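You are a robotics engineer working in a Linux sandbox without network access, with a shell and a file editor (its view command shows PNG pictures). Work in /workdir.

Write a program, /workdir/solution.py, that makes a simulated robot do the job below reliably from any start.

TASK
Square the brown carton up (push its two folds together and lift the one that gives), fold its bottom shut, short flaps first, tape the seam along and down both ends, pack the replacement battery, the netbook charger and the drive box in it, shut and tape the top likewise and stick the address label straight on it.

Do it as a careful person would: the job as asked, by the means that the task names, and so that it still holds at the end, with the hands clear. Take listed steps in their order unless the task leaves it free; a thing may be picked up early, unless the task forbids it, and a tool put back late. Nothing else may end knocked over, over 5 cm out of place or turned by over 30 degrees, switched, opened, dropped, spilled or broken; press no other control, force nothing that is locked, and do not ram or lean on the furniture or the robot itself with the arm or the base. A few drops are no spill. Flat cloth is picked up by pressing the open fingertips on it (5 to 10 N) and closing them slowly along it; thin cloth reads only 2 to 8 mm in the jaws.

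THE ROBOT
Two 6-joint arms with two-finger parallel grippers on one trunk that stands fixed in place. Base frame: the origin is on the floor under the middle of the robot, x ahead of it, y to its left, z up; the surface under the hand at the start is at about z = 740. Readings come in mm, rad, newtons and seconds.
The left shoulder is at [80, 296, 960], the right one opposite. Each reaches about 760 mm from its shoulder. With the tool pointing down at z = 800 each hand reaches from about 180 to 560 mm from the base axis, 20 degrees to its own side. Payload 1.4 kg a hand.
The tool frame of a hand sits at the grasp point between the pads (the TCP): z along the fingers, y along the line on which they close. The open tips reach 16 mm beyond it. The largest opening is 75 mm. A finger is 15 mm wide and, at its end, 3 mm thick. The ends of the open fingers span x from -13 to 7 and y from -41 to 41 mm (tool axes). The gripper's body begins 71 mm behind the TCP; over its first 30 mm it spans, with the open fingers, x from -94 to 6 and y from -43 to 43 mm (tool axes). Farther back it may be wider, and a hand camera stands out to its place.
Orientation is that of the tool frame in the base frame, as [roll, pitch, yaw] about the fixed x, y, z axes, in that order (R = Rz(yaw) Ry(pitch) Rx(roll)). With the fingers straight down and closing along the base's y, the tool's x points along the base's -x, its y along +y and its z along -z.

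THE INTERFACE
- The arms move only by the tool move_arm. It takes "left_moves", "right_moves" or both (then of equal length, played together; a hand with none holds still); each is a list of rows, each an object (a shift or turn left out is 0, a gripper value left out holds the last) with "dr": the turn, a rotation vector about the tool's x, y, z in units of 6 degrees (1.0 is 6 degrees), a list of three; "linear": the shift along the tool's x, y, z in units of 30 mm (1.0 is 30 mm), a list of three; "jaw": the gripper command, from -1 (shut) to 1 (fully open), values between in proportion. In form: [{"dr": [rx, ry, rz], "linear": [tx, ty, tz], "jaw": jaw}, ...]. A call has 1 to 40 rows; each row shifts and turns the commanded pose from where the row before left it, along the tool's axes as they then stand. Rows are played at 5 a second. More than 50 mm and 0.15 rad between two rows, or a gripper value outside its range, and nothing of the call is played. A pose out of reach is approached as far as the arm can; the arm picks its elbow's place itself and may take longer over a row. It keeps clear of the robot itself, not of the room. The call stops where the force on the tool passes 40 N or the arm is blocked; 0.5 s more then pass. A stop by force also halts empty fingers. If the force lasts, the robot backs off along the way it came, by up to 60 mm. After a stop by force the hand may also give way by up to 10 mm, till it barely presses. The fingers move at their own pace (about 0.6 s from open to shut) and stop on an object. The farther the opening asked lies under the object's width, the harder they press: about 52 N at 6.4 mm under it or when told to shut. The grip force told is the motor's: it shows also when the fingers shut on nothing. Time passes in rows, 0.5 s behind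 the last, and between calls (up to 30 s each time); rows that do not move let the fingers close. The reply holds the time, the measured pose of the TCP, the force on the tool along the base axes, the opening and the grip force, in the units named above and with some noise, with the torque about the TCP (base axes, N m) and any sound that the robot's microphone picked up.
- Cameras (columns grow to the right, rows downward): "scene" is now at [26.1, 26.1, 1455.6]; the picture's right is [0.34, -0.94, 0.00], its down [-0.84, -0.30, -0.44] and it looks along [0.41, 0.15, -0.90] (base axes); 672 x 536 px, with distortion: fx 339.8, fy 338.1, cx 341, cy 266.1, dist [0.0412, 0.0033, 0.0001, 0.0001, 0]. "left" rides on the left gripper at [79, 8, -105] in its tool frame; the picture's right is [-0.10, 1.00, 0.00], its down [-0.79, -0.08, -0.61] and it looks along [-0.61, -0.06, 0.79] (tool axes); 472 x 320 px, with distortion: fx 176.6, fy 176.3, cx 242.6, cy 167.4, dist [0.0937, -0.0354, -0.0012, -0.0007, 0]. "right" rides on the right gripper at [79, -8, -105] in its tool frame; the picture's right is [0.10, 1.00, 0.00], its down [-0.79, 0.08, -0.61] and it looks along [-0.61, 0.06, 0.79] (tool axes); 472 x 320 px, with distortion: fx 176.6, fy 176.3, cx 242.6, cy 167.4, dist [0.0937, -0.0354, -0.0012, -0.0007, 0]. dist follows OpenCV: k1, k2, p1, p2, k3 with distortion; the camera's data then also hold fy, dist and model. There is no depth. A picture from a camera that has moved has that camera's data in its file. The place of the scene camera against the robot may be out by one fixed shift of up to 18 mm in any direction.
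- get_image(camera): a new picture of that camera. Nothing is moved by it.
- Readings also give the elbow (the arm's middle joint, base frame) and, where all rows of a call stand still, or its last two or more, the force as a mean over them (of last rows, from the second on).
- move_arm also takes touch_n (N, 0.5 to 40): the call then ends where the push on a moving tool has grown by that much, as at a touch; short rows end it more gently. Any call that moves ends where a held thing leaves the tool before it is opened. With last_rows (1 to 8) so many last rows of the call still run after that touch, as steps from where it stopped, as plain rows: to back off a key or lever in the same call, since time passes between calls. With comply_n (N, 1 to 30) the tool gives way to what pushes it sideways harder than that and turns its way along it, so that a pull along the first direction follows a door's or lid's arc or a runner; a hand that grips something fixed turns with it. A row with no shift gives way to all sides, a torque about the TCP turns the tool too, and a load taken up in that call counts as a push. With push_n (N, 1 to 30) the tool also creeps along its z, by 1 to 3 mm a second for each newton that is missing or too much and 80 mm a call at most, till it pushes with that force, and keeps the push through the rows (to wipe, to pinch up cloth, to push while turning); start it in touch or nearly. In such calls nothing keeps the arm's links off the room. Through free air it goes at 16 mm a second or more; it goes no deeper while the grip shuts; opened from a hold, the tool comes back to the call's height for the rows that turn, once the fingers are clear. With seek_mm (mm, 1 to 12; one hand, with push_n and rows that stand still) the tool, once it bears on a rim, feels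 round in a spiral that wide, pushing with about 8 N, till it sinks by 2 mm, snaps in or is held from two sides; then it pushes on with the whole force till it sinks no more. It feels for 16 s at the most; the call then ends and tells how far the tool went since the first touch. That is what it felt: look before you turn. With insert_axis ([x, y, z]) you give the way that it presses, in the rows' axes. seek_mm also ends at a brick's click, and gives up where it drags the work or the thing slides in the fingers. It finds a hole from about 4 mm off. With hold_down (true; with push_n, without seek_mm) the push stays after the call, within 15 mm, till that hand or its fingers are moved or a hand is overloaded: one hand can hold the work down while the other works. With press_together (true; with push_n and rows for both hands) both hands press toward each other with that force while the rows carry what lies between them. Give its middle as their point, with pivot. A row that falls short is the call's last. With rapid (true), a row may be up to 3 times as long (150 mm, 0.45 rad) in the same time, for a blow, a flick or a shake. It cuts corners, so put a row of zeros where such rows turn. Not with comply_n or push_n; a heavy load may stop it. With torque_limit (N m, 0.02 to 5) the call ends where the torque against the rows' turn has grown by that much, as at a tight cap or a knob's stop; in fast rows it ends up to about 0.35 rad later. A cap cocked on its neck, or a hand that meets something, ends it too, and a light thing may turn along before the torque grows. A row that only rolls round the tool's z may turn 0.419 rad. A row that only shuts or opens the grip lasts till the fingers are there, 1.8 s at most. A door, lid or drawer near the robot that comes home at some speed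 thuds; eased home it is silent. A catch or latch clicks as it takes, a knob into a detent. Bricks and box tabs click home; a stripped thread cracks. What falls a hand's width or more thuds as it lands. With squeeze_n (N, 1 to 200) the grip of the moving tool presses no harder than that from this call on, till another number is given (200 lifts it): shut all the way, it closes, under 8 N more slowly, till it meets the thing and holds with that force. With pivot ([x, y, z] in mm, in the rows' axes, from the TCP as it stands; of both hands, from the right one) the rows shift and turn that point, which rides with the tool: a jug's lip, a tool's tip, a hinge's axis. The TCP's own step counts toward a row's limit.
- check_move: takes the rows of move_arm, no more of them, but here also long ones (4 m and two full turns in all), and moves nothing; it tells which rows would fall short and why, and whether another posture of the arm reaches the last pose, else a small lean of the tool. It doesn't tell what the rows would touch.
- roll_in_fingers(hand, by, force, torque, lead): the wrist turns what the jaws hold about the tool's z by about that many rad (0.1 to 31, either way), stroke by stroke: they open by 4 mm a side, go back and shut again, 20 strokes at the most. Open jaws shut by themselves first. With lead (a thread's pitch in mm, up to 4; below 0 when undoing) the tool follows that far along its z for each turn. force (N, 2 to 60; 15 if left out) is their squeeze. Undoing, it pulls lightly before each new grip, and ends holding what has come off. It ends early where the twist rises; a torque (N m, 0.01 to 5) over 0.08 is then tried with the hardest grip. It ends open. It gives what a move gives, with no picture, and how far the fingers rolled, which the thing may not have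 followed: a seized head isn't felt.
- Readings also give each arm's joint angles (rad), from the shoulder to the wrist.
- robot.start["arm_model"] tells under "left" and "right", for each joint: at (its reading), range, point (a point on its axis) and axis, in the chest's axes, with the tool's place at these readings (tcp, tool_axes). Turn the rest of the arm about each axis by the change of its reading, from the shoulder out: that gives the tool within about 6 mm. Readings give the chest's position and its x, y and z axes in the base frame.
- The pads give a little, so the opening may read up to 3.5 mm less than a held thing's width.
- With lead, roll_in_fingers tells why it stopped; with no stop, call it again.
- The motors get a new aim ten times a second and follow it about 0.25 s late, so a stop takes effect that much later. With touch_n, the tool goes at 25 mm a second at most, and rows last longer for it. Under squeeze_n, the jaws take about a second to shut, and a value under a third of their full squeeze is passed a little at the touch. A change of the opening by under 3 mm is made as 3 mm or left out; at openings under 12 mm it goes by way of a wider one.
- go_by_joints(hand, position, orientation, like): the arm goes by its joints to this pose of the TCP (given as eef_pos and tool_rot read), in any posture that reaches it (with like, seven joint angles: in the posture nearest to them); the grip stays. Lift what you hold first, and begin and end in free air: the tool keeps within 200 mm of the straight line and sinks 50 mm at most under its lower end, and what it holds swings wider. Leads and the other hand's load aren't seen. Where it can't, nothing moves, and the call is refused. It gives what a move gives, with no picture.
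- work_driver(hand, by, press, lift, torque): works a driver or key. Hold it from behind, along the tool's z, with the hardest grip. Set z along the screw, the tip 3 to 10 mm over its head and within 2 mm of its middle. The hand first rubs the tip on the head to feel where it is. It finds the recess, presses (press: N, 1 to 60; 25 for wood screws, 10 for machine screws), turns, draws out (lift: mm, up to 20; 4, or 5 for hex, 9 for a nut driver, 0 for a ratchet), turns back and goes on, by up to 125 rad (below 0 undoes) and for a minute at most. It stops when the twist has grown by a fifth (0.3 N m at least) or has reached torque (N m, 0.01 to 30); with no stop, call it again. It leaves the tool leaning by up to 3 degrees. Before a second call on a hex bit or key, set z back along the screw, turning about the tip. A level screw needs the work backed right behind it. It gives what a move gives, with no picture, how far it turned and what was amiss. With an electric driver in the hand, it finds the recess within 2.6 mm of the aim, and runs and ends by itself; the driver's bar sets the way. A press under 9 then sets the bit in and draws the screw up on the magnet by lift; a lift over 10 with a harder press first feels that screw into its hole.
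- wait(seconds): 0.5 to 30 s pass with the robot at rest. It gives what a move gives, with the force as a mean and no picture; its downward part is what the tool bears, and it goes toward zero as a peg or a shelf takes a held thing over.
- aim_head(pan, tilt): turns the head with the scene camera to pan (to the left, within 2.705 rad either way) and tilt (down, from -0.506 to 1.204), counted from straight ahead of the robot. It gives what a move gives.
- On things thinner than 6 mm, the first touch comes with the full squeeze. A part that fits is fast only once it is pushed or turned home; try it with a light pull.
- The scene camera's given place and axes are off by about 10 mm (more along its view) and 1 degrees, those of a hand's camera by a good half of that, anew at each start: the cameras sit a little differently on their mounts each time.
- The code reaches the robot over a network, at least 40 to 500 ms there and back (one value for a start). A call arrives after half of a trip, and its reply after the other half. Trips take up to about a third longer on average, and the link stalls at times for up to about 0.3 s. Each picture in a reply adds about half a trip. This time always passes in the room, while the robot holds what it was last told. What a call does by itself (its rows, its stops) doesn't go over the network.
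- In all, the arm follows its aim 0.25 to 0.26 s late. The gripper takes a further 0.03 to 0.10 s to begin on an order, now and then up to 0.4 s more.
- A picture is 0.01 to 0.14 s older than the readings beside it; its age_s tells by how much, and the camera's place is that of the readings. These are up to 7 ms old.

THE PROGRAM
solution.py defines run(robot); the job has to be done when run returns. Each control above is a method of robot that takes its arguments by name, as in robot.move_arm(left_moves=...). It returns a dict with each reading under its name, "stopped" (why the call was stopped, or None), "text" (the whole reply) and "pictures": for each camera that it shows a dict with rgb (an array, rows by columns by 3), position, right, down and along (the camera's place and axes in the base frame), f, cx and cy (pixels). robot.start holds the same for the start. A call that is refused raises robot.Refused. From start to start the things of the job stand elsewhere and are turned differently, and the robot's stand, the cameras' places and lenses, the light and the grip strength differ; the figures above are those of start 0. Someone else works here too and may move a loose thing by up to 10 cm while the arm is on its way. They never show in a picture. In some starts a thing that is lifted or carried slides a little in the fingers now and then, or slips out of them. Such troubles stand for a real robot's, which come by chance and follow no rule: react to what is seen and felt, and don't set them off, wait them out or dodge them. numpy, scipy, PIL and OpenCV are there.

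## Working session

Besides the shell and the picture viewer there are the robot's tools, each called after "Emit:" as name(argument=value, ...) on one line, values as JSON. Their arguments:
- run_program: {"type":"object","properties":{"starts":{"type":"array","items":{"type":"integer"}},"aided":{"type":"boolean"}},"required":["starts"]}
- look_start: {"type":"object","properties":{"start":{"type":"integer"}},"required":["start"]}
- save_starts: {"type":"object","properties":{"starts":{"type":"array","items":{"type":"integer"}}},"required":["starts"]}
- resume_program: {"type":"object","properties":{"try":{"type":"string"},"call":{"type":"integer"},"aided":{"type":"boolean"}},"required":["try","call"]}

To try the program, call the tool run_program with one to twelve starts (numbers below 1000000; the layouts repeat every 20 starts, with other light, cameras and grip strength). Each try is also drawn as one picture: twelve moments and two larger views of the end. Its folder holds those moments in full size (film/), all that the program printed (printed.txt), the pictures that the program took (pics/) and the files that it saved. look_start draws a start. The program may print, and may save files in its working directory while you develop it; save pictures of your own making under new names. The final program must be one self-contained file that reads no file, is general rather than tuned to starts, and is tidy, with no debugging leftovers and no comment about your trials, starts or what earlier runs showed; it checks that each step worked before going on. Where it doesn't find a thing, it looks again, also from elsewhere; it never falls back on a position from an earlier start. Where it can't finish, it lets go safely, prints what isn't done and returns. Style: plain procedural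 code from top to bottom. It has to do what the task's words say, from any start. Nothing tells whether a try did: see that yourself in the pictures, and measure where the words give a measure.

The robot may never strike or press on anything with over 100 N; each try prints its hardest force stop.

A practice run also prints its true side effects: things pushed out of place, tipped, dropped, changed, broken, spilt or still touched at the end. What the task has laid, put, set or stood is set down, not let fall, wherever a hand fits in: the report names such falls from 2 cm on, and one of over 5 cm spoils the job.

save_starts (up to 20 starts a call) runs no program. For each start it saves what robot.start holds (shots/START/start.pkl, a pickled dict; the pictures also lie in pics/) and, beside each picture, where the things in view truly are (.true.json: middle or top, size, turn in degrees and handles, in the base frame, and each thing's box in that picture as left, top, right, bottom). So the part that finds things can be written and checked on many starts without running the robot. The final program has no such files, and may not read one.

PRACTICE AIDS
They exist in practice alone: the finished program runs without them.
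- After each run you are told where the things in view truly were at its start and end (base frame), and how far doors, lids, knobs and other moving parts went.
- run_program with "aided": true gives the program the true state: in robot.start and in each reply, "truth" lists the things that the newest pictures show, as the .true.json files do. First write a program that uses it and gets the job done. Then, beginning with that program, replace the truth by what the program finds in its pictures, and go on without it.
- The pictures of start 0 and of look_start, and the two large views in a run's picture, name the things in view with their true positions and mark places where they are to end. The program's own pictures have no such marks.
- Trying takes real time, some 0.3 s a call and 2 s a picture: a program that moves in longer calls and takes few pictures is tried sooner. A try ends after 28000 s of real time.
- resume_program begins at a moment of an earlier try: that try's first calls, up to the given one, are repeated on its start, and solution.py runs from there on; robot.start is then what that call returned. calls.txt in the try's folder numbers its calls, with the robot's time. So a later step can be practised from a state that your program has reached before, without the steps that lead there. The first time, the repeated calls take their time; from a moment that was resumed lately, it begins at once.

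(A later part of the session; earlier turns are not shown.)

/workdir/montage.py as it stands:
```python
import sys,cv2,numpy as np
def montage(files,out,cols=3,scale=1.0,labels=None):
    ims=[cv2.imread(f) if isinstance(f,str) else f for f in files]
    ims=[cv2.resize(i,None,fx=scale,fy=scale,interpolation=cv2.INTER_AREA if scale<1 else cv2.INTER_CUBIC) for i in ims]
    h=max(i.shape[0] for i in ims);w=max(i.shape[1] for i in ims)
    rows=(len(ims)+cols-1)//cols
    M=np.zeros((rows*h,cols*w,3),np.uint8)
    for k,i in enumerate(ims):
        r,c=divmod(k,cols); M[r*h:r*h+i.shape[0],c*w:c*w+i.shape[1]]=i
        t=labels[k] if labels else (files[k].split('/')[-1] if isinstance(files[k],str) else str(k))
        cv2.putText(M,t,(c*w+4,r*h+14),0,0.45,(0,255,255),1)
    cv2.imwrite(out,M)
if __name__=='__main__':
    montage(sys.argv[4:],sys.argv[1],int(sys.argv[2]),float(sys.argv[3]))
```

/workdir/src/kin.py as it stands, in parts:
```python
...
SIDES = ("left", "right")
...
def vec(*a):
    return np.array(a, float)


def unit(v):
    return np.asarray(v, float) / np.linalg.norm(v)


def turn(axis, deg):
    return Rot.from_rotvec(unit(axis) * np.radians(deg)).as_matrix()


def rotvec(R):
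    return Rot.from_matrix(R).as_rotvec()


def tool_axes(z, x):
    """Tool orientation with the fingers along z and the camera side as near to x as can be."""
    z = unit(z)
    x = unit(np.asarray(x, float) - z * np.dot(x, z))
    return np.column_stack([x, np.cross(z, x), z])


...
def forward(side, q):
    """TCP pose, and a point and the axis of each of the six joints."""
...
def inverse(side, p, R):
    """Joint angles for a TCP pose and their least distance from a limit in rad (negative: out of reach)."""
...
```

View /workdir/tmp/m.png

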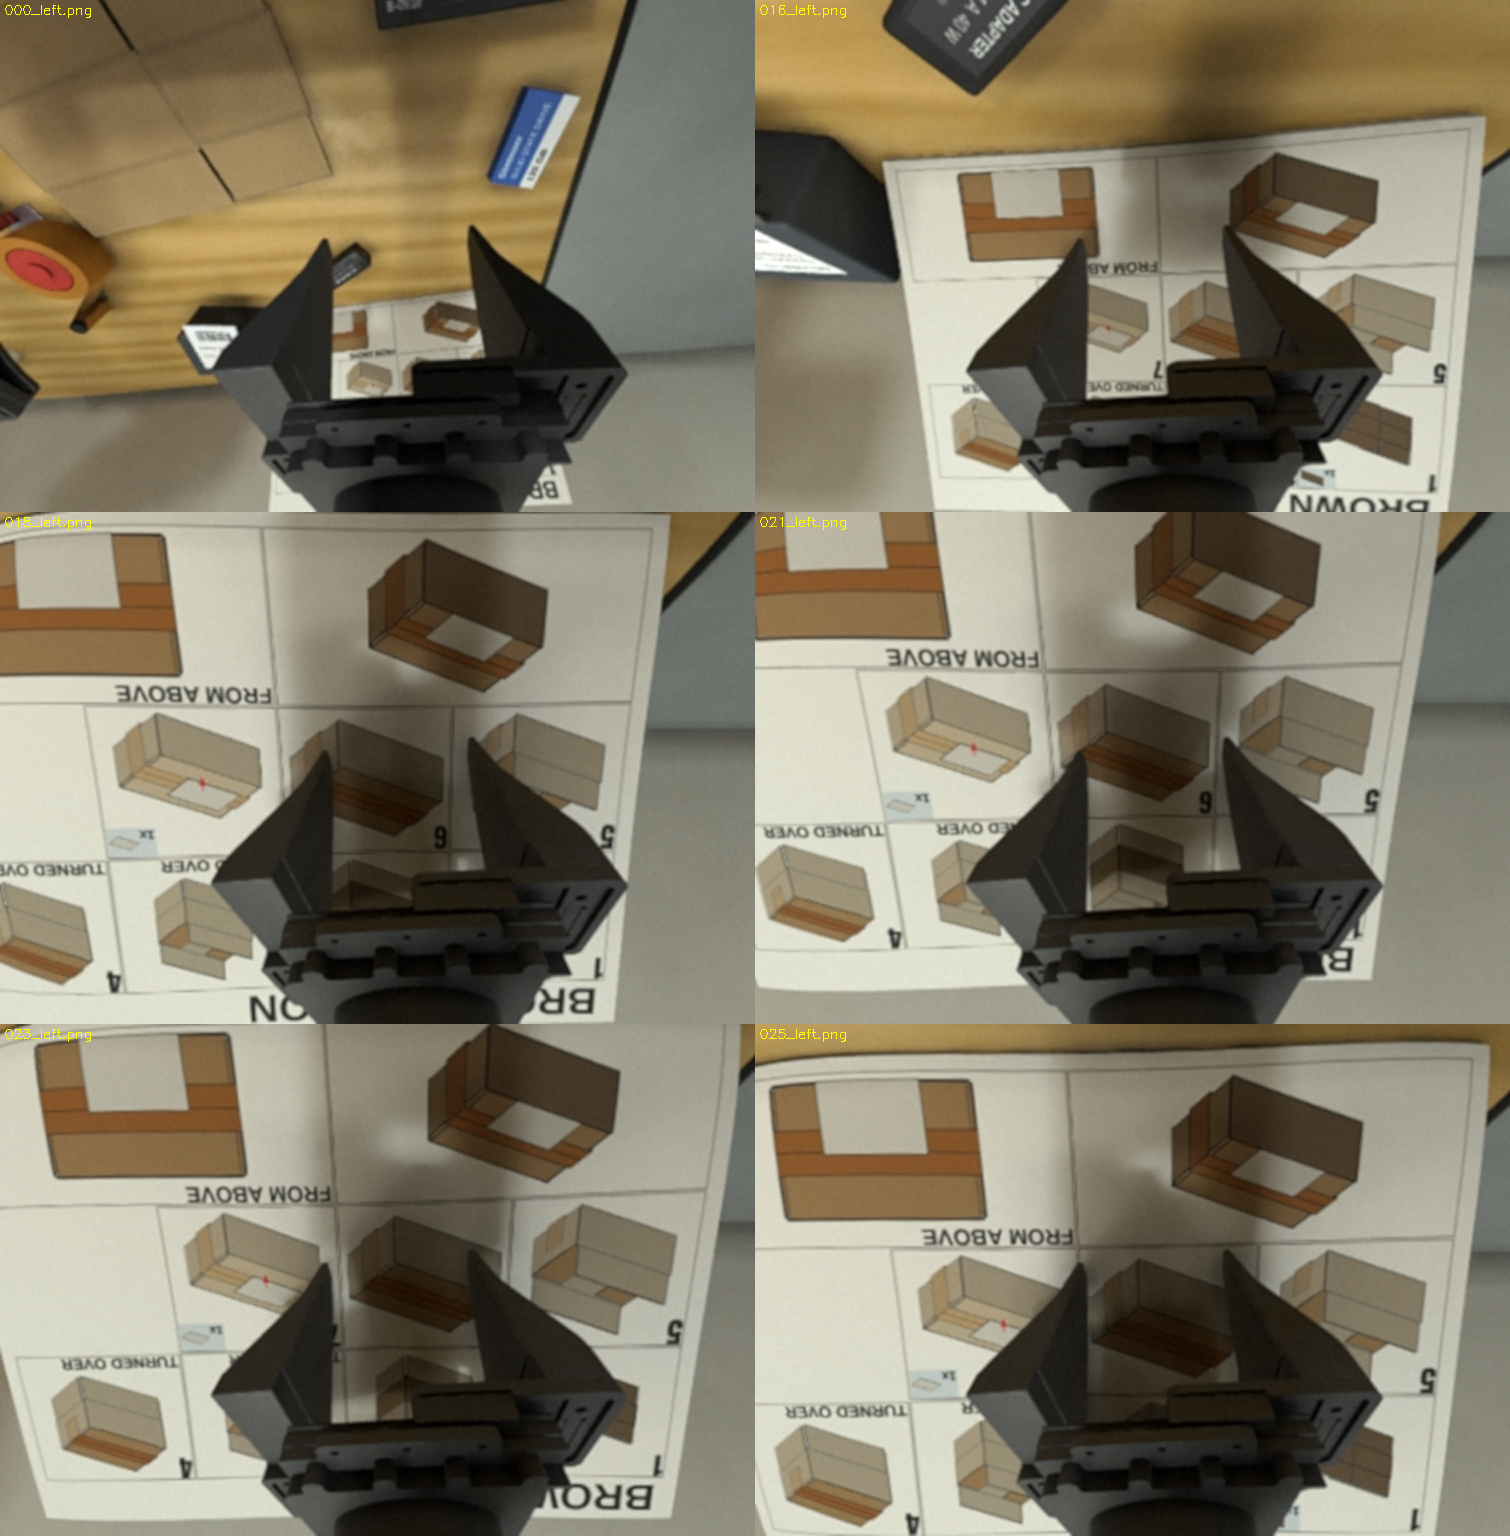

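View /workdir/runs/003_start0/film.png

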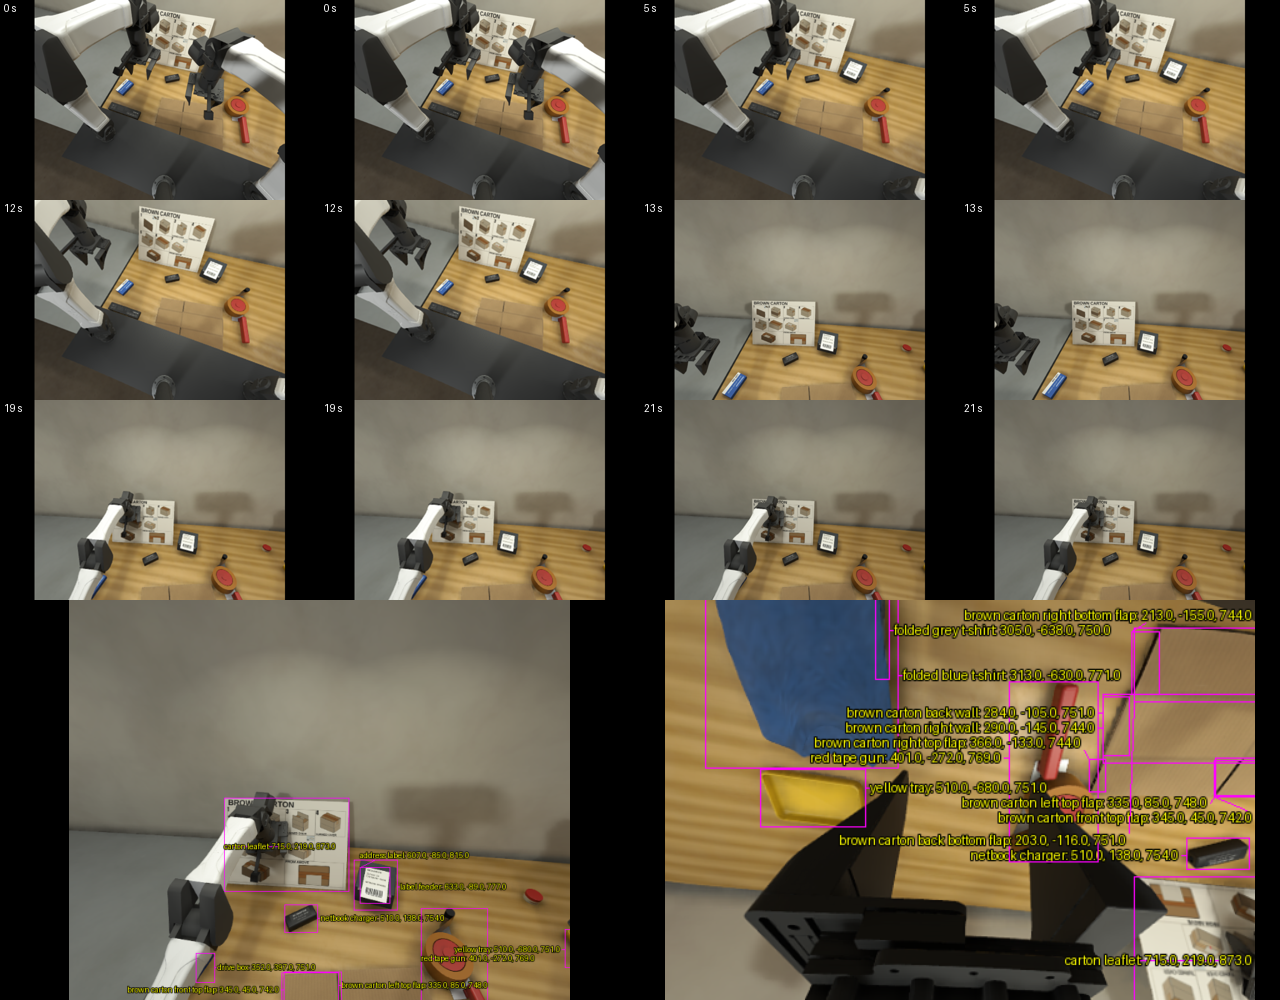

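```bash
cd /workdir; cat > src/motion0.py <<'E'

import pickle
np.set_printoptions(precision=2,suppress=True,linewidth=160)
class Bot:
    def __init__(s,robot):
        s.robot=robot; s.r=robot.start; s.cmd={h:s.pose(h) for h in SIDES}; s.T={}; s.n=0; s.log=[]
        s.note(s.r)
    def note(s,r):
        for t in r.get('truth',[]) or []: s.T[t['name']]=t
    def pose(s,h):
        return np.array(s.r[h+'_eef_pos']),Rot.from_euler('xyz',s.r[h+'_tool_rot']).as_matrix()
    def force(s,h): return np.array(s.r[h+'_ft_force'])
    def call(s,name,**k):
        r=getattr(s.robot,name)(**k); s.n+=1; s.note(r)
        if 'left_eef_pos' in r: s.r=r
        return r
    def pic(s,cam,tag=None):
        r=s.call('get_image',camera=cam); p=r['pictures'][cam]
        if tag:
            cv2.imwrite(tag+'.png',p['rgb'][:,:,::-1])
            pickle.dump(dict(p=p,truth=r.get('truth'),r={k:v for k,v in s.r.items() if k not in('pictures','truth')}),open(tag+'.pkl','wb'))
        return p
    def play(s,paths,jaws={},**opt):
        """paths: {hand:[(p,R),...]} one row per pose"""
        n=max(len(v) for v in paths.values())
        for a in range(0,n,40):
            k={};end={}
            for h,path in paths.items():
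                path=list(path)+[path[-1]]*(n-len(path))
                p,R=s.cmd[h]; rows=[]
                for p1,R1 in path[a:a+40]:
                    row={'linear':[float(v) for v in R.T@(p1-p)/30],'dr':[float(v) for v in np.degrees(rotvec(R.T@R1))/6]}
                    if h in jaws: row['jaw']=float(jaws[h]/37.5-1)
                    rows.append(row); p,R=p1,R1
                k[h+'_moves']=rows; end[h]=(p,R)
            r=s.call('move_arm',**k,**opt)
            s.cmd.update(end)
            if r['stopped']:
                print('STOP',r['stopped'])
                for h in paths: s.cmd[h]=s.pose(h)
                return r
        return r
    def line(s,h,p1,R1=None,step=40,ang=0.13,start=None,n=None):
        p0,R0=start or s.cmd[h]
        if R1 is None: R1=R0
        rv=rotvec(R0.T@R1)
        n=n or int(max(1,np.ceil(np.linalg.norm(p1-p0)/step),np.ceil(np.linalg.norm(rv)/ang)))
        return [(p0+(p1-p0)*i/n,R0@Rot.from_rotvec(rv*i/n).as_matrix()) for i in range(1,n+1)]
    def go(s,h,p1,R1=None,step=40,jaw=None,ang=0.13,**opt):
        path=s.line(h,np.array(p1,float),R1,step,ang)
        m=min(inverse(h,*x)[1] for x in path)
        if m<0: print('WARN margin',h,m,p1)
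        return s.play({h:path},{} if jaw is None else {h:jaw},**opt)
    def jgo(s,h,p1,R1,step=0.1,jaw=None,**opt):
        q0=inverse(h,*s.cmd[h])[0]; q1,m=inverse(h,np.array(p1,float),R1)
        if m<0: print('UNREACHABLE',h,p1,q1,m); return None
        n=int(np.ceil(np.abs(q1-q0).max()/step))+1
        while True:
            path=[s.cmd[h]]+[forward(h,q0+(q1-q0)*i/n)[:2] for i in range(1,n+1)]
            if all(np.linalg.norm(a[0]-b[0])<45 and np.linalg.norm(rotvec(a[1].T@b[1]))<0.14 for a,b in zip(path,path[1:])): break
            n+=1
        return s.play({h:path[1:]},{} if jaw is None else {h:jaw},**opt)
    def grip(s,h,w,n=1,**opt):
        return s.play({h:[s.cmd[h]]*n},{h:w},**opt)
    def show(s,h,tag=''):
        p,R=s.pose(h); pc,Rc=s.cmd[h]
        print(f'#{s.n}',tag,h,'p',p,'err',p-pc,np.degrees(rotvec(R@Rc.T)),'F',s.force(h),'w',s.r[h+'_gripper_width'])
def cam_pose(h,cam,target,rollrange=range(-180,180,10),lift=0.25):
    """tool pose that puts the hand camera at cam and sees target above the fingers"""
    sg=1 if h=='left' else -1
    al=unit(vec(-0.61,-0.06*sg,0.79)); dn=unit(vec(-0.79,-0.08*sg,-0.61))
    C=tool_axes(al-lift*dn,dn); best=None
    for a in rollrange:
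        d=unit(target-cam)
        W=turn(d,a)@tool_axes(d,Z+0.01*X); R=W@C.T; p=cam-R@vec(79,8*sg,-105)
        m=inverse(h,p,R)[1]
        low=min((p+R@vec(*v))[2] for v in ((0,41,16),(0,-41,16),(-94,43,-71),(-94,-43,-71),(100,0,-105),(-44,80,-100),(-44,-80,-100)))
        sc=min(m,0.3)+min(low-820,0)/100-abs(a)*1e-4
        if best is None or sc>best[0]: best=(sc,p,R,m,low,a)
    return best
DOWN=tool_axes(-Z,-X)
E
cat > exp/e2.py <<'E'
def run(robot):
    b=Bot(robot)
    b.play({'left':b.line('left',vec(300,450,1000),DOWN),'right':b.line('right',vec(300,-450,1000),DOWN)})
    b.call('aim_head',pan=-0.3,tilt=1.0); b.pic('scene','sc')
    r=robot.check_move(right_moves=[{'linear':[-30,0,0]}]); print(r)
    r=robot.check_move(right_moves=[{'linear':[0,0,0]}]); print(r)
    g=b.T['red tape gun']; c=np.array(g['centre']); Rg=turn(Z,g['yaw'])
    k=0
    for tg,off in (((60,0,0),(-30,0,230)),((100,20,0),(-20,10,160)),((-40,0,0),(-20,0,200)),((70,30,0),(-60,150,120)),((70,30,0),(-40,-150,120)),((120,30,0),(0,120,140)),((30,30,0),(-130,110,90))):
        t=c+Rg@vec(*tg); cam=t+Rg@vec(*off)
        best=None
        for h in SIDES[1:]:
            x=cam_pose(h,cam,t); print(h,x[0],x[3:])
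            if x[3]>0 and x[4]>805:
                p=b.cmd[h][0]
                b.go(h,p+Z*max(0,960-p[2]))
                b.jgo(h,x[1],x[2]); b.show(h); b.pic(h,'gun%d'%k); k+=1
    b.jgo('right',vec(300,-450,1000),DOWN)
    g=b.T['address label']; c=np.array(g['centre']); Rg=turn(Z,g['yaw']+90)
    k=0
    for tg,off in (((0,0,0),(-80,0,190)),((-30,0,0),(-170,0,60)),((-30,0,-10),(-110,110,40)),((-30,0,-10),(-110,-110,40))):
        t=c+Rg@vec(*tg); cam=t+Rg@vec(*off)
        for h in SIDES[1:]:
            x=cam_pose(h,cam,t); print(h,x[0],x[3:])
            if x[3]>0 and x[4]>795:
                p=b.cmd[h][0]
                b.go(h,p+Z*max(0,960-p[2]))
                b.jgo(h,x[1],x[2]); b.show(h); b.pic(h,'lab%d'%k); k+=1
E
cat > mk.sh <<'E'
#!/bin/bash
cat src/kin.py src/motion0.py "$@" > solution.py
E
chmod +x mk.sh; ./mk.sh exp/e2.py
```

```text
(no output)
```

Emit:
run_program(starts=[14], aided=true)

```text
start 14: the program ran to its end; ended at 62 s after 36 calls; force stops 0; side effects: ship label feed is still touched; picture: runs/004_start14/film.png
truly, at the start (base frame, mm): brown carton middle [320.0, 70.0, 742.0], turned -90.0 degrees; replacement battery middle [511.0, 298.0, 749.0], turned -144.0 degrees; brown carton inside top [280.0, 70.0, 813.0], turned -90.0 degrees; netbook charger middle [235.0, 308.0, 754.0], turned 162.0 degrees; drive box middle [510.0, 169.0, 751.0], turned -165.0 degrees; address label middle [550.0, -90.0, 815.0], turned -90.0 degrees; brown carton back bottom flap middle [239.0, -70.0, 751.0], turned to 0.0 degrees (shut 90.0, open 0.0); brown carton back wall middle [320.0, -70.0, 751.0], turned to 178.0 degrees (shut 90.0, open 0.0); brown carton front bottom flap middle [239.0, 70.0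, 742.0], turned to 0.0 degrees (shut 90.0, open 0.0); brown carton left wall middle [320.0, 110.0, 748.0], turned to 2.0 degrees (shut 90.0, open 0.0); brown carton back top flap middle [401.0, -70.0, 751.0], turned to 0.0 degrees (shut 90.0, open 0.0); brown carton left bottom flap middle [243.0, 110.0, 748.0], turned to 0.0 degrees (shut 90.0, open 0.0); brown carton left top flap middle [397.0, 110.0, 748.0], turned to 0.0 degrees (shut 90.0, open 0.0); brown carton front top flap middle [401.0, 70.0, 742.0], turned to 0.0 degrees (shut 90.0, open 0.0); red tape gun middle [364.0, -306.0, 769.0], turned 10.0 degrees; label feeder middle [576.0, -90.0, 777.0], turned -90.0 degrees
truly, at the end (base frame, mm): brown carton middle [320.0, 70.0, 742.0], turned -90.0 degrees; replacement battery middle [511.0, 298.0, 749.0], turned -144.0 degrees; brown carton inside top [280.0, 70.0, 813.0], turned -90.0 degrees; netbook charger middle [235.0, 308.0, 754.0], turned 162.0 degrees; drive box middle [510.0, 169.0, 751.0], turned -165.0 degrees; address label middle [550.0, -90.0, 815.0], turned -90.0 degrees; label feeder middle [576.0, -90.0, 777.0], turned -90.0 degrees; brown carton back top flap middle [401.0, -70.0, 751.0], turned to 0.0 degrees (shut 90.0, open 0.0); brown carton back wall middle [320.0, -70.0, 751.0], turned to 178.0 degrees (shut 90.0, open 0.0); brown carton front top flap middle [401.0, 70.0, 742.0], turned to 0.0 degrees (shut 90.0, open 0.0); red tape gun middle [364.0, -306.0, 769.0], turned 10.0 degrees; brown carton left top flap middle [397.0, 110.0, 748.0], turned to 0.0 degrees (shut 90.0, open 0.0); brown carton back bottom flap middle [239.0, -70.0, 751.0], turned to 0.0 degrees (shut 90.0, open 0.0); brown carton left wall middle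 [320.0, 110.0, 748.0], turned to 2.0 degrees (shut 90.0, open 0.0); brown carton front bottom flap middle [239.0, 70.0, 742.0], turned to 0.0 degrees (shut 90.0, open 0.0); brown carton left bottom flap middle [243.0, 110.0, 748.0], turned to 0.0 degrees (shut 90.0, open 0.0)
truly, parts that move: brown carton back bottom flap turns from 90 (shut) to 0 (open) degrees: 0 at the start, 0 to 0 on the way, 0 at the end; brown carton back wall turns from 90 (shut) to 0 (open) degrees: 178 at the start, 178 to 178 on the way, 178 at the end; brown carton front bottom flap turns from 90 (shut) to 0 (open) degrees: 0 at the start, 0 to 0 on the way, 0 at the end; brown carton left wall turns from 90 (shut) to 0 (open) degrees: 2 at the start, 2 to 2 on the way, 2 at the end; brown carton back top flap turns from 90 (shut) to 0 (open) degrees: 0 at the start, 0 to 0 on the way, 0 at the end; brown carton left bottom flap turns from 90 (shut) to 0 (open) degrees: 0 at the start, 0 to 0 on the way, 0 at the end; brown carton left top flap turns from 90 (shut) to 0 (open) degrees: 0 at the start, 0 to 0 on the way, 0 at the end; brown carton front top flap turns from 90 (shut) to 0 (open) degrees: 0 at the start, 0 to 0 on the way, 0 at the end
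.0], 'handles': [[215.0, 88.0, 749.0]], 'moves': 'turns', 'axis': [0.0, -1.0, 0.03], 'pivot': [278.0, 110.0, 748.0], 'now': 0.0, 'shut_open': [90.0, 0.0]}, {'name': 'brown carton left top flap', 'centre': [397.0, 110.0, 748.0], 'handles': [[425.0, 110.0, 748.0]], 'moves': 'turns', 'axis': [0.0, 1.0, -0.03], 'pivot': [362.0, 110.0, 748.0], 'now': 0.0, 'shut_open': [90.0, 0.0]}], 'pictures': {}}
right 0.295 (np.float64(0.30222106775432733), np.float64(854.196614466242), -50)
#5  right p [ 416.1 -270.4  877.5] err [-8.91  1.31  2.97] [ 0.87  1.32 -1.43] F [-7.  -1.1  0. ] w 75.0
right -0.013487219447035178 (np.float64(0.3010769852673021), np.float64(788.9512780552965), 30)
right 0.3 (np.float64(0.3566709729432058), np.float64(828.2086970408084), 0)
WARN margin right -0.008823946964365614 [ 425.01 -271.71  960.  ]
#8  right p [ 340.  -315.1  841.4] err [-7.28 -5.9  -3.17] [-0.67  3.71  2.51] F [ 5.9 -0.7 -1.3] w 75.0
right 0.3 (np.float64(0.6654218364187843), np.float64(821.375816633062), 0)
WARN margin right -0.04966912030441728 [ 347.28 -309.2   960.  ]
#11  right p [ 396.  -231.5  813.1] err [-10.79  -2.01 -23.91] [-0.17  4.05  1.54] F [ 5.9  1.7 -2.1] w 75.0
right 0.2823661833059964 (np.float64(0.5677871403005426), np.float64(818.2366183305996), 0)
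#14  right p [ 424.9 -301.9  830.5] err [ 0.06 -2.4  -4.2 ] [-1.43  0.21 -1.29] F [0.  0.8 2.5] w 75.0
right 0.25362874212197994 (np.float64(0.4230350854859226), np.float64(815.362874212198), 0)
#17  right p [ 475.  -243.5  828. ] err [-0.29 -1.37 -3.51] [1.22 0.05 1.54] F [ 0.3 -0.8  1.8] w 75.0
right 0.21088423444748514 (np.float64(0.510840504826815), np.float64(811.0884234447485), 0)
#20  right p [ 341.9 -251.3  804.5] err [ -9.62  -1.98 -21.51] [ 0.46  3.14 -1.1 ] F [ 4.9  1.7 -2.1] w 75.0
right 0.294 (np.float64(0.5437723268570517), np.float64(865.2096084520371), 60)
#24  right p [ 524.4 -124.1  878.6] err [ -9.49  -7.91 -14.32] [-1.78  0.24  1.53] F [-8.9 -0.6 -1.1] w 75.0
right 0.3 (np.float64(1.0822364486700593), np.float64(847.0473503342427), 0)
#27  right p [473.2 -93.4 828.2] err [ -7.7   -3.63 -32.82] [ 0.21  4.11 -0.46] F [ 5.6  2.9 -2.2] w 75.0
right 0.3 (np.float64(0.5606740486031174), np.float64(829.1386317375672), 0)
#30  right p [503.2 -74.  830.9] err [ -0.19  -1.25 -11.62] [1.32 0.25 1.35] F [-5.  -6.6  0.8] w 75.0
right 0.3 (np.float64(1.0252189833186143), np.float64(829.1014441846552), 0)
#33  right p [ 506.4 -108.5  836.4] err [ 3.34 -1.58 -6.13] [-0.07  0.29 -2.25] F [1.2 1.7 2.9] w 75.0
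```

```bash
cd /workdir; ls runs/004_start14; head -c 600 runs/004_start14/printed.txt; echo; grep -o "'text': '[^']*'" runs/004_start14/printed.txt | cut -c1-600; python3 montage.py tmp/m.png 2 1.7 runs/004_start14/gun*.png
```

```text
calls.txt
film
film.png
gun0.pkl
gun0.png
gun1.pkl
gun1.png
gun2.pkl
gun2.png
gun3.pkl
gun3.png
gun4.pkl
gun4.png
gun5.pkl
gun5.png
lab0.pkl
lab0.png
lab1.pkl
lab1.png
lab2.pkl
lab2.png
lab3.pkl
lab3.png
pics
printed.txt
sc.pkl
sc.png
solution.py
{'stopped': None, 'text': 'right hand would fall short: row 1 (row 1: joint 4 at its end (1 is at the shoulder); short by 811.0 mm and 0.0 rad; no clear posture reaches the last pose from here)', 'right hand would fall short': 'row 1 (row 1: joint 4 at its end (1 is at the shoulder); short by 811.0 mm and 0.0 rad; no clear posture reaches the last pose from here)', 'truth': [{'name': 'brown carton', 'centre': [320.0, 70.0, 742.0], 'size': [220.0, 91.0, 4.0], 'yaw': -90.0, 'tilt': 0, 'foot_top_z': [740.0, 743.0]}, {'name': 'replacement battery', 'centre': [511.0, 298.0, 749.0], 'size': [188.0, 
'text': 'right hand would fall short: row 1 (row 1: joint 4 at its end (1 is at the shoulder); short by 811.0 mm and 0.0 rad; no clear posture reaches the last pose from here)'
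'text': 'every row is in reach'
```

View /workdir/tmp/m.png

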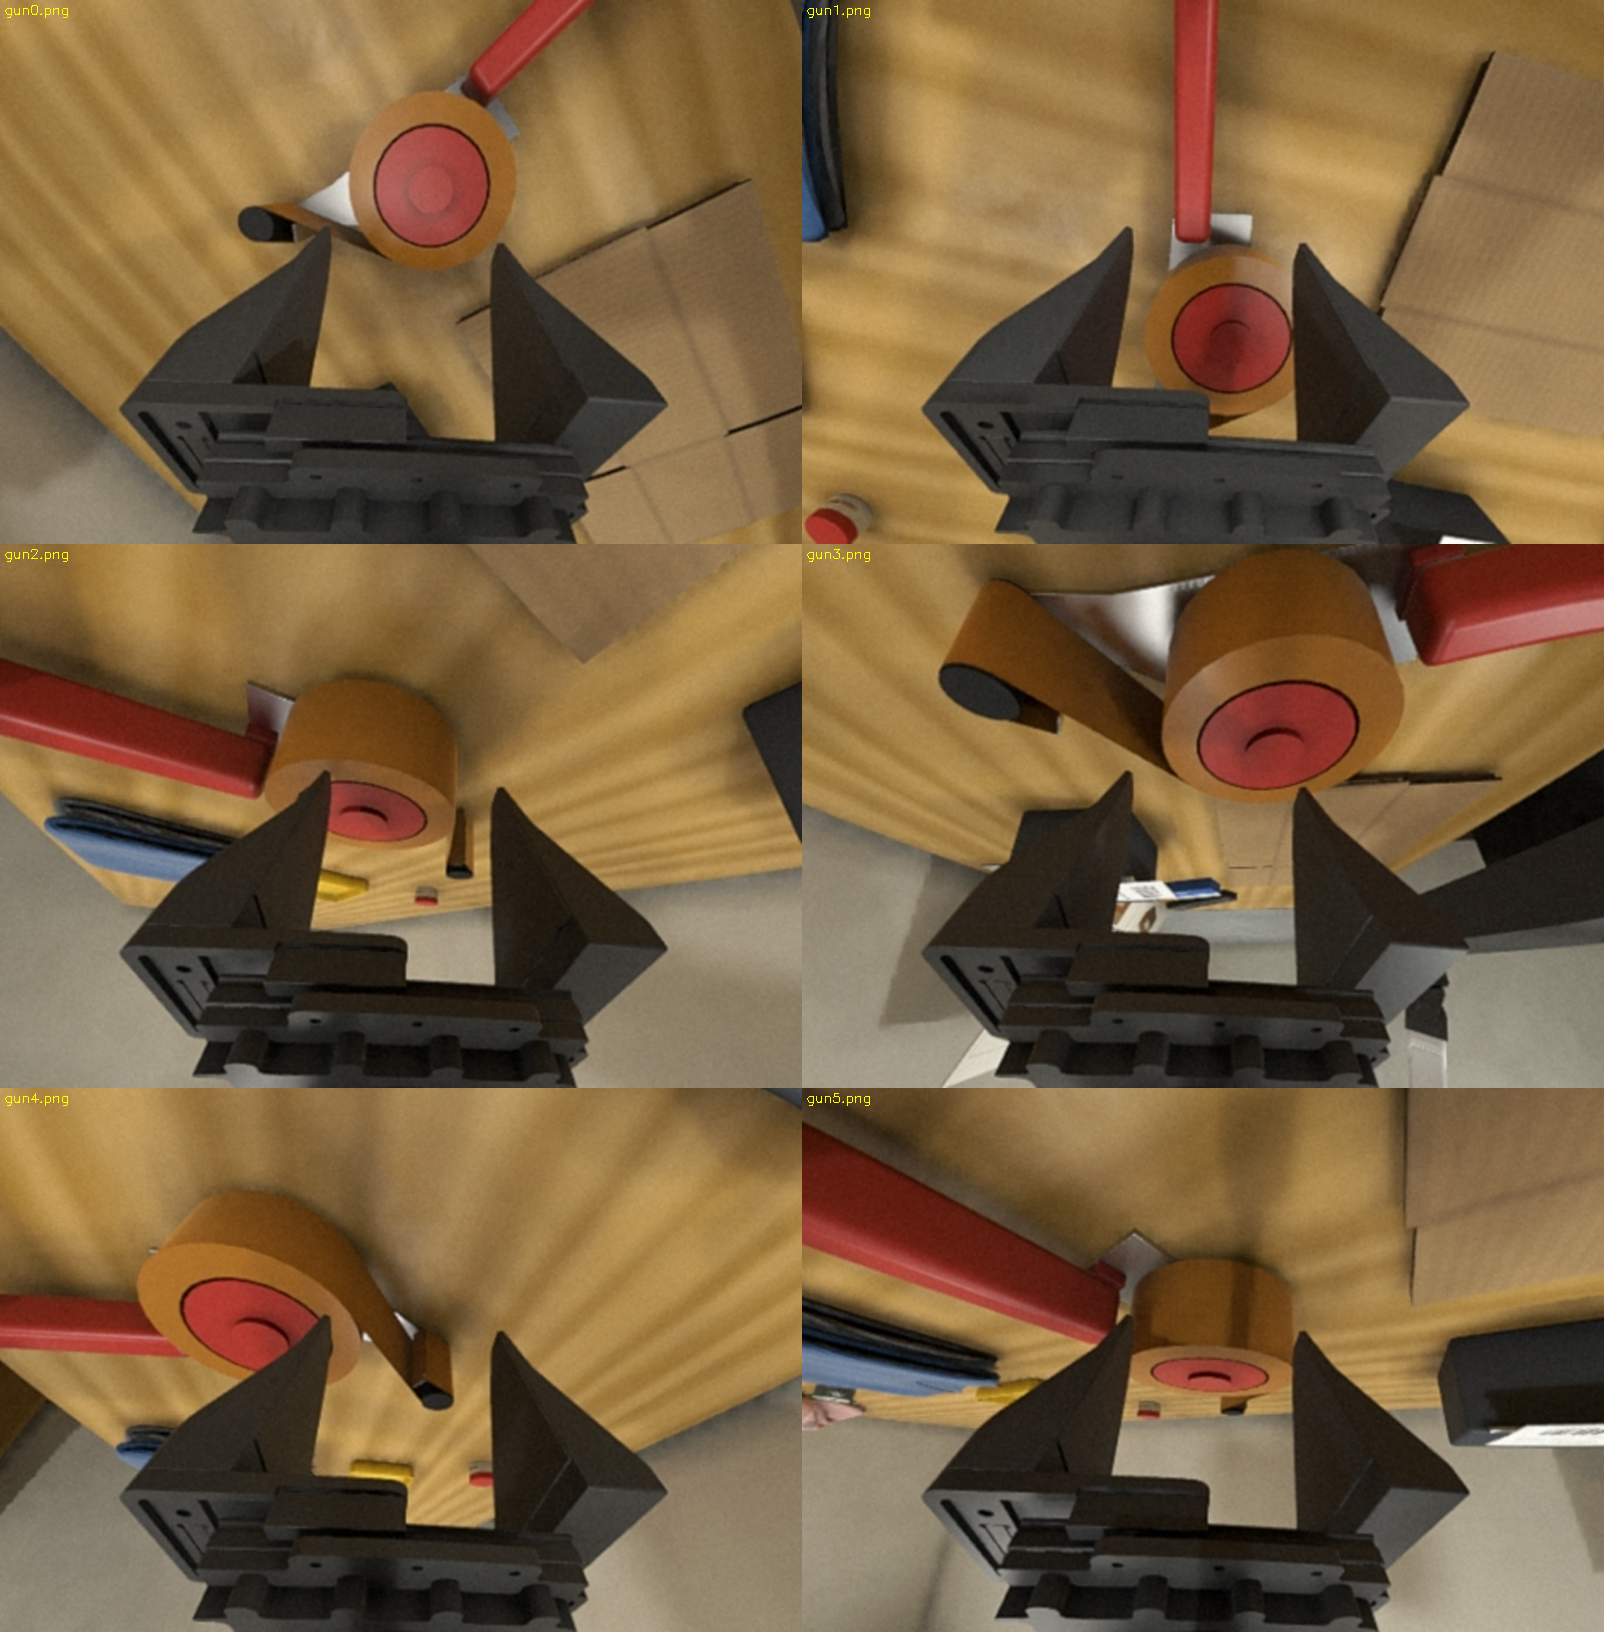

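```bash
cd /workdir; python3 - <<'E'
import cv2
from montage import montage
d='runs/004_start14/'
c=lambda f,x,y,w=110,h=110: cv2.resize(cv2.imread(d+f)[y:y+h,x:x+w],(550,550),interpolation=cv2.INTER_CUBIC)
montage([c('gun0.png',125,80),c('gun3.png',65,10),c('gun4.png',190,100)],'tmp/m2.png',3,1)
montage([d+'lab%d.png'%i for i in range(4)],'tmp/m.png',2,1.7)
E
```

```text
(no output)
```

View /workdir/tmp/m2.png

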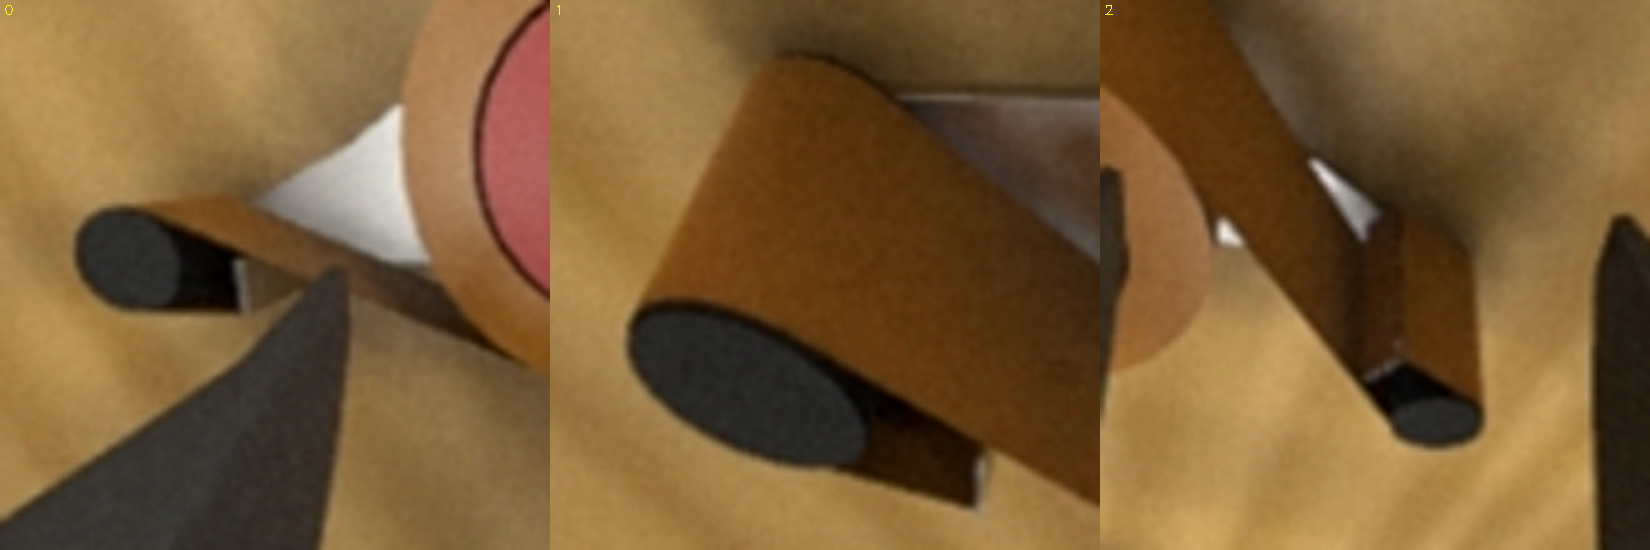

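View /workdir/tmp/m.png

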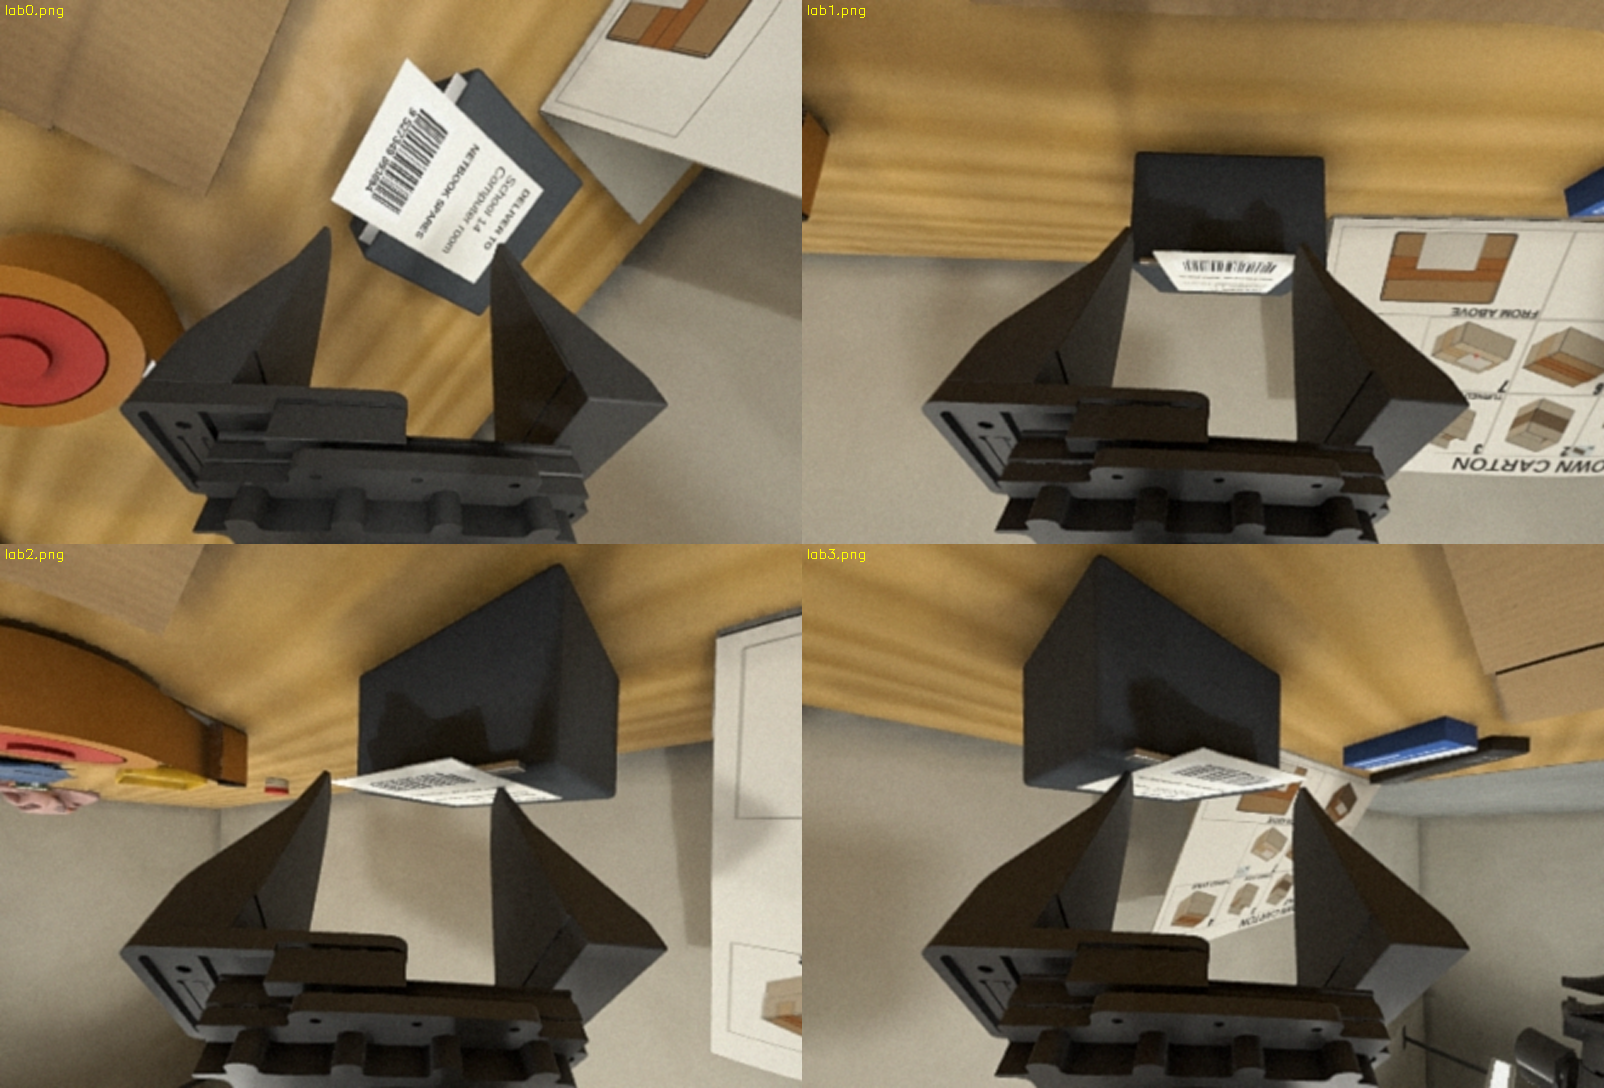

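```bash
cd /workdir; cat > exp/e3.py <<'E'
def run(robot):
    b=Bot(robot)
    b.play({'left':b.line('left',vec(300,450,1000),DOWN),'right':b.line('right',vec(330,-300,950),DOWN)})
    h='right'
    def st(tag):
        q=np.array(b.r[h+'_joint angles'])[[0,1,3,4,5,6]]; qc=inverse(h,*b.cmd[h])[0]
        p,R=b.pose(h)
        print(tag,'t',b.r['clock'],'dp',p-b.cmd[h][0],'dq',np.degrees(q-qc),'F',b.force(h))
    st('a')
    for i in range(2): b.call('wait',seconds=1); st('w')
    P=[(vec(450,-300,850),tool_axes(vec(1,0,-1),-X)),(vec(330,-300,950),DOWN),(vec(500,-150,900),tool_axes(vec(1,0.5,-.2),-Z)),(vec(330,-300,950),DOWN),(vec(330,-300,830),DOWN),(vec(330,-300,950),DOWN)]
    for p,R in P:
        b.jgo(h,p,R); st('m')
        b.call('wait',seconds=1); st(' w')
    for p,R in P[:3]:
        b.call('go_by_joints',hand=h,position=list(p),orientation=list(Rot.from_matrix(R).as_euler('xyz'))); b.cmd[h]=(p,R); st('g')
        b.call('wait',seconds=1); st(' w')
    b.jgo(h,vec(260,-450,800),DOWN); st('m')
    b.go(h,vec(260,-450,730),step=5,touch_n=6,jaw=0); print(b.r['text'][:200]); st('touch')
    for i in range(2): b.grip(h,0,3); st('still')
    b.go(h,b.cmd[h][0]+Z*100); st('up')
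    b.call('wait',seconds=1); st(' w')
    for v in (X,-X,Y,-Y,Z,-Z):
        b.go(h,b.cmd[h][0]+v*30,step=6); st('step')
E
./mk.sh exp/e3.py
```

```text
(no output)
```

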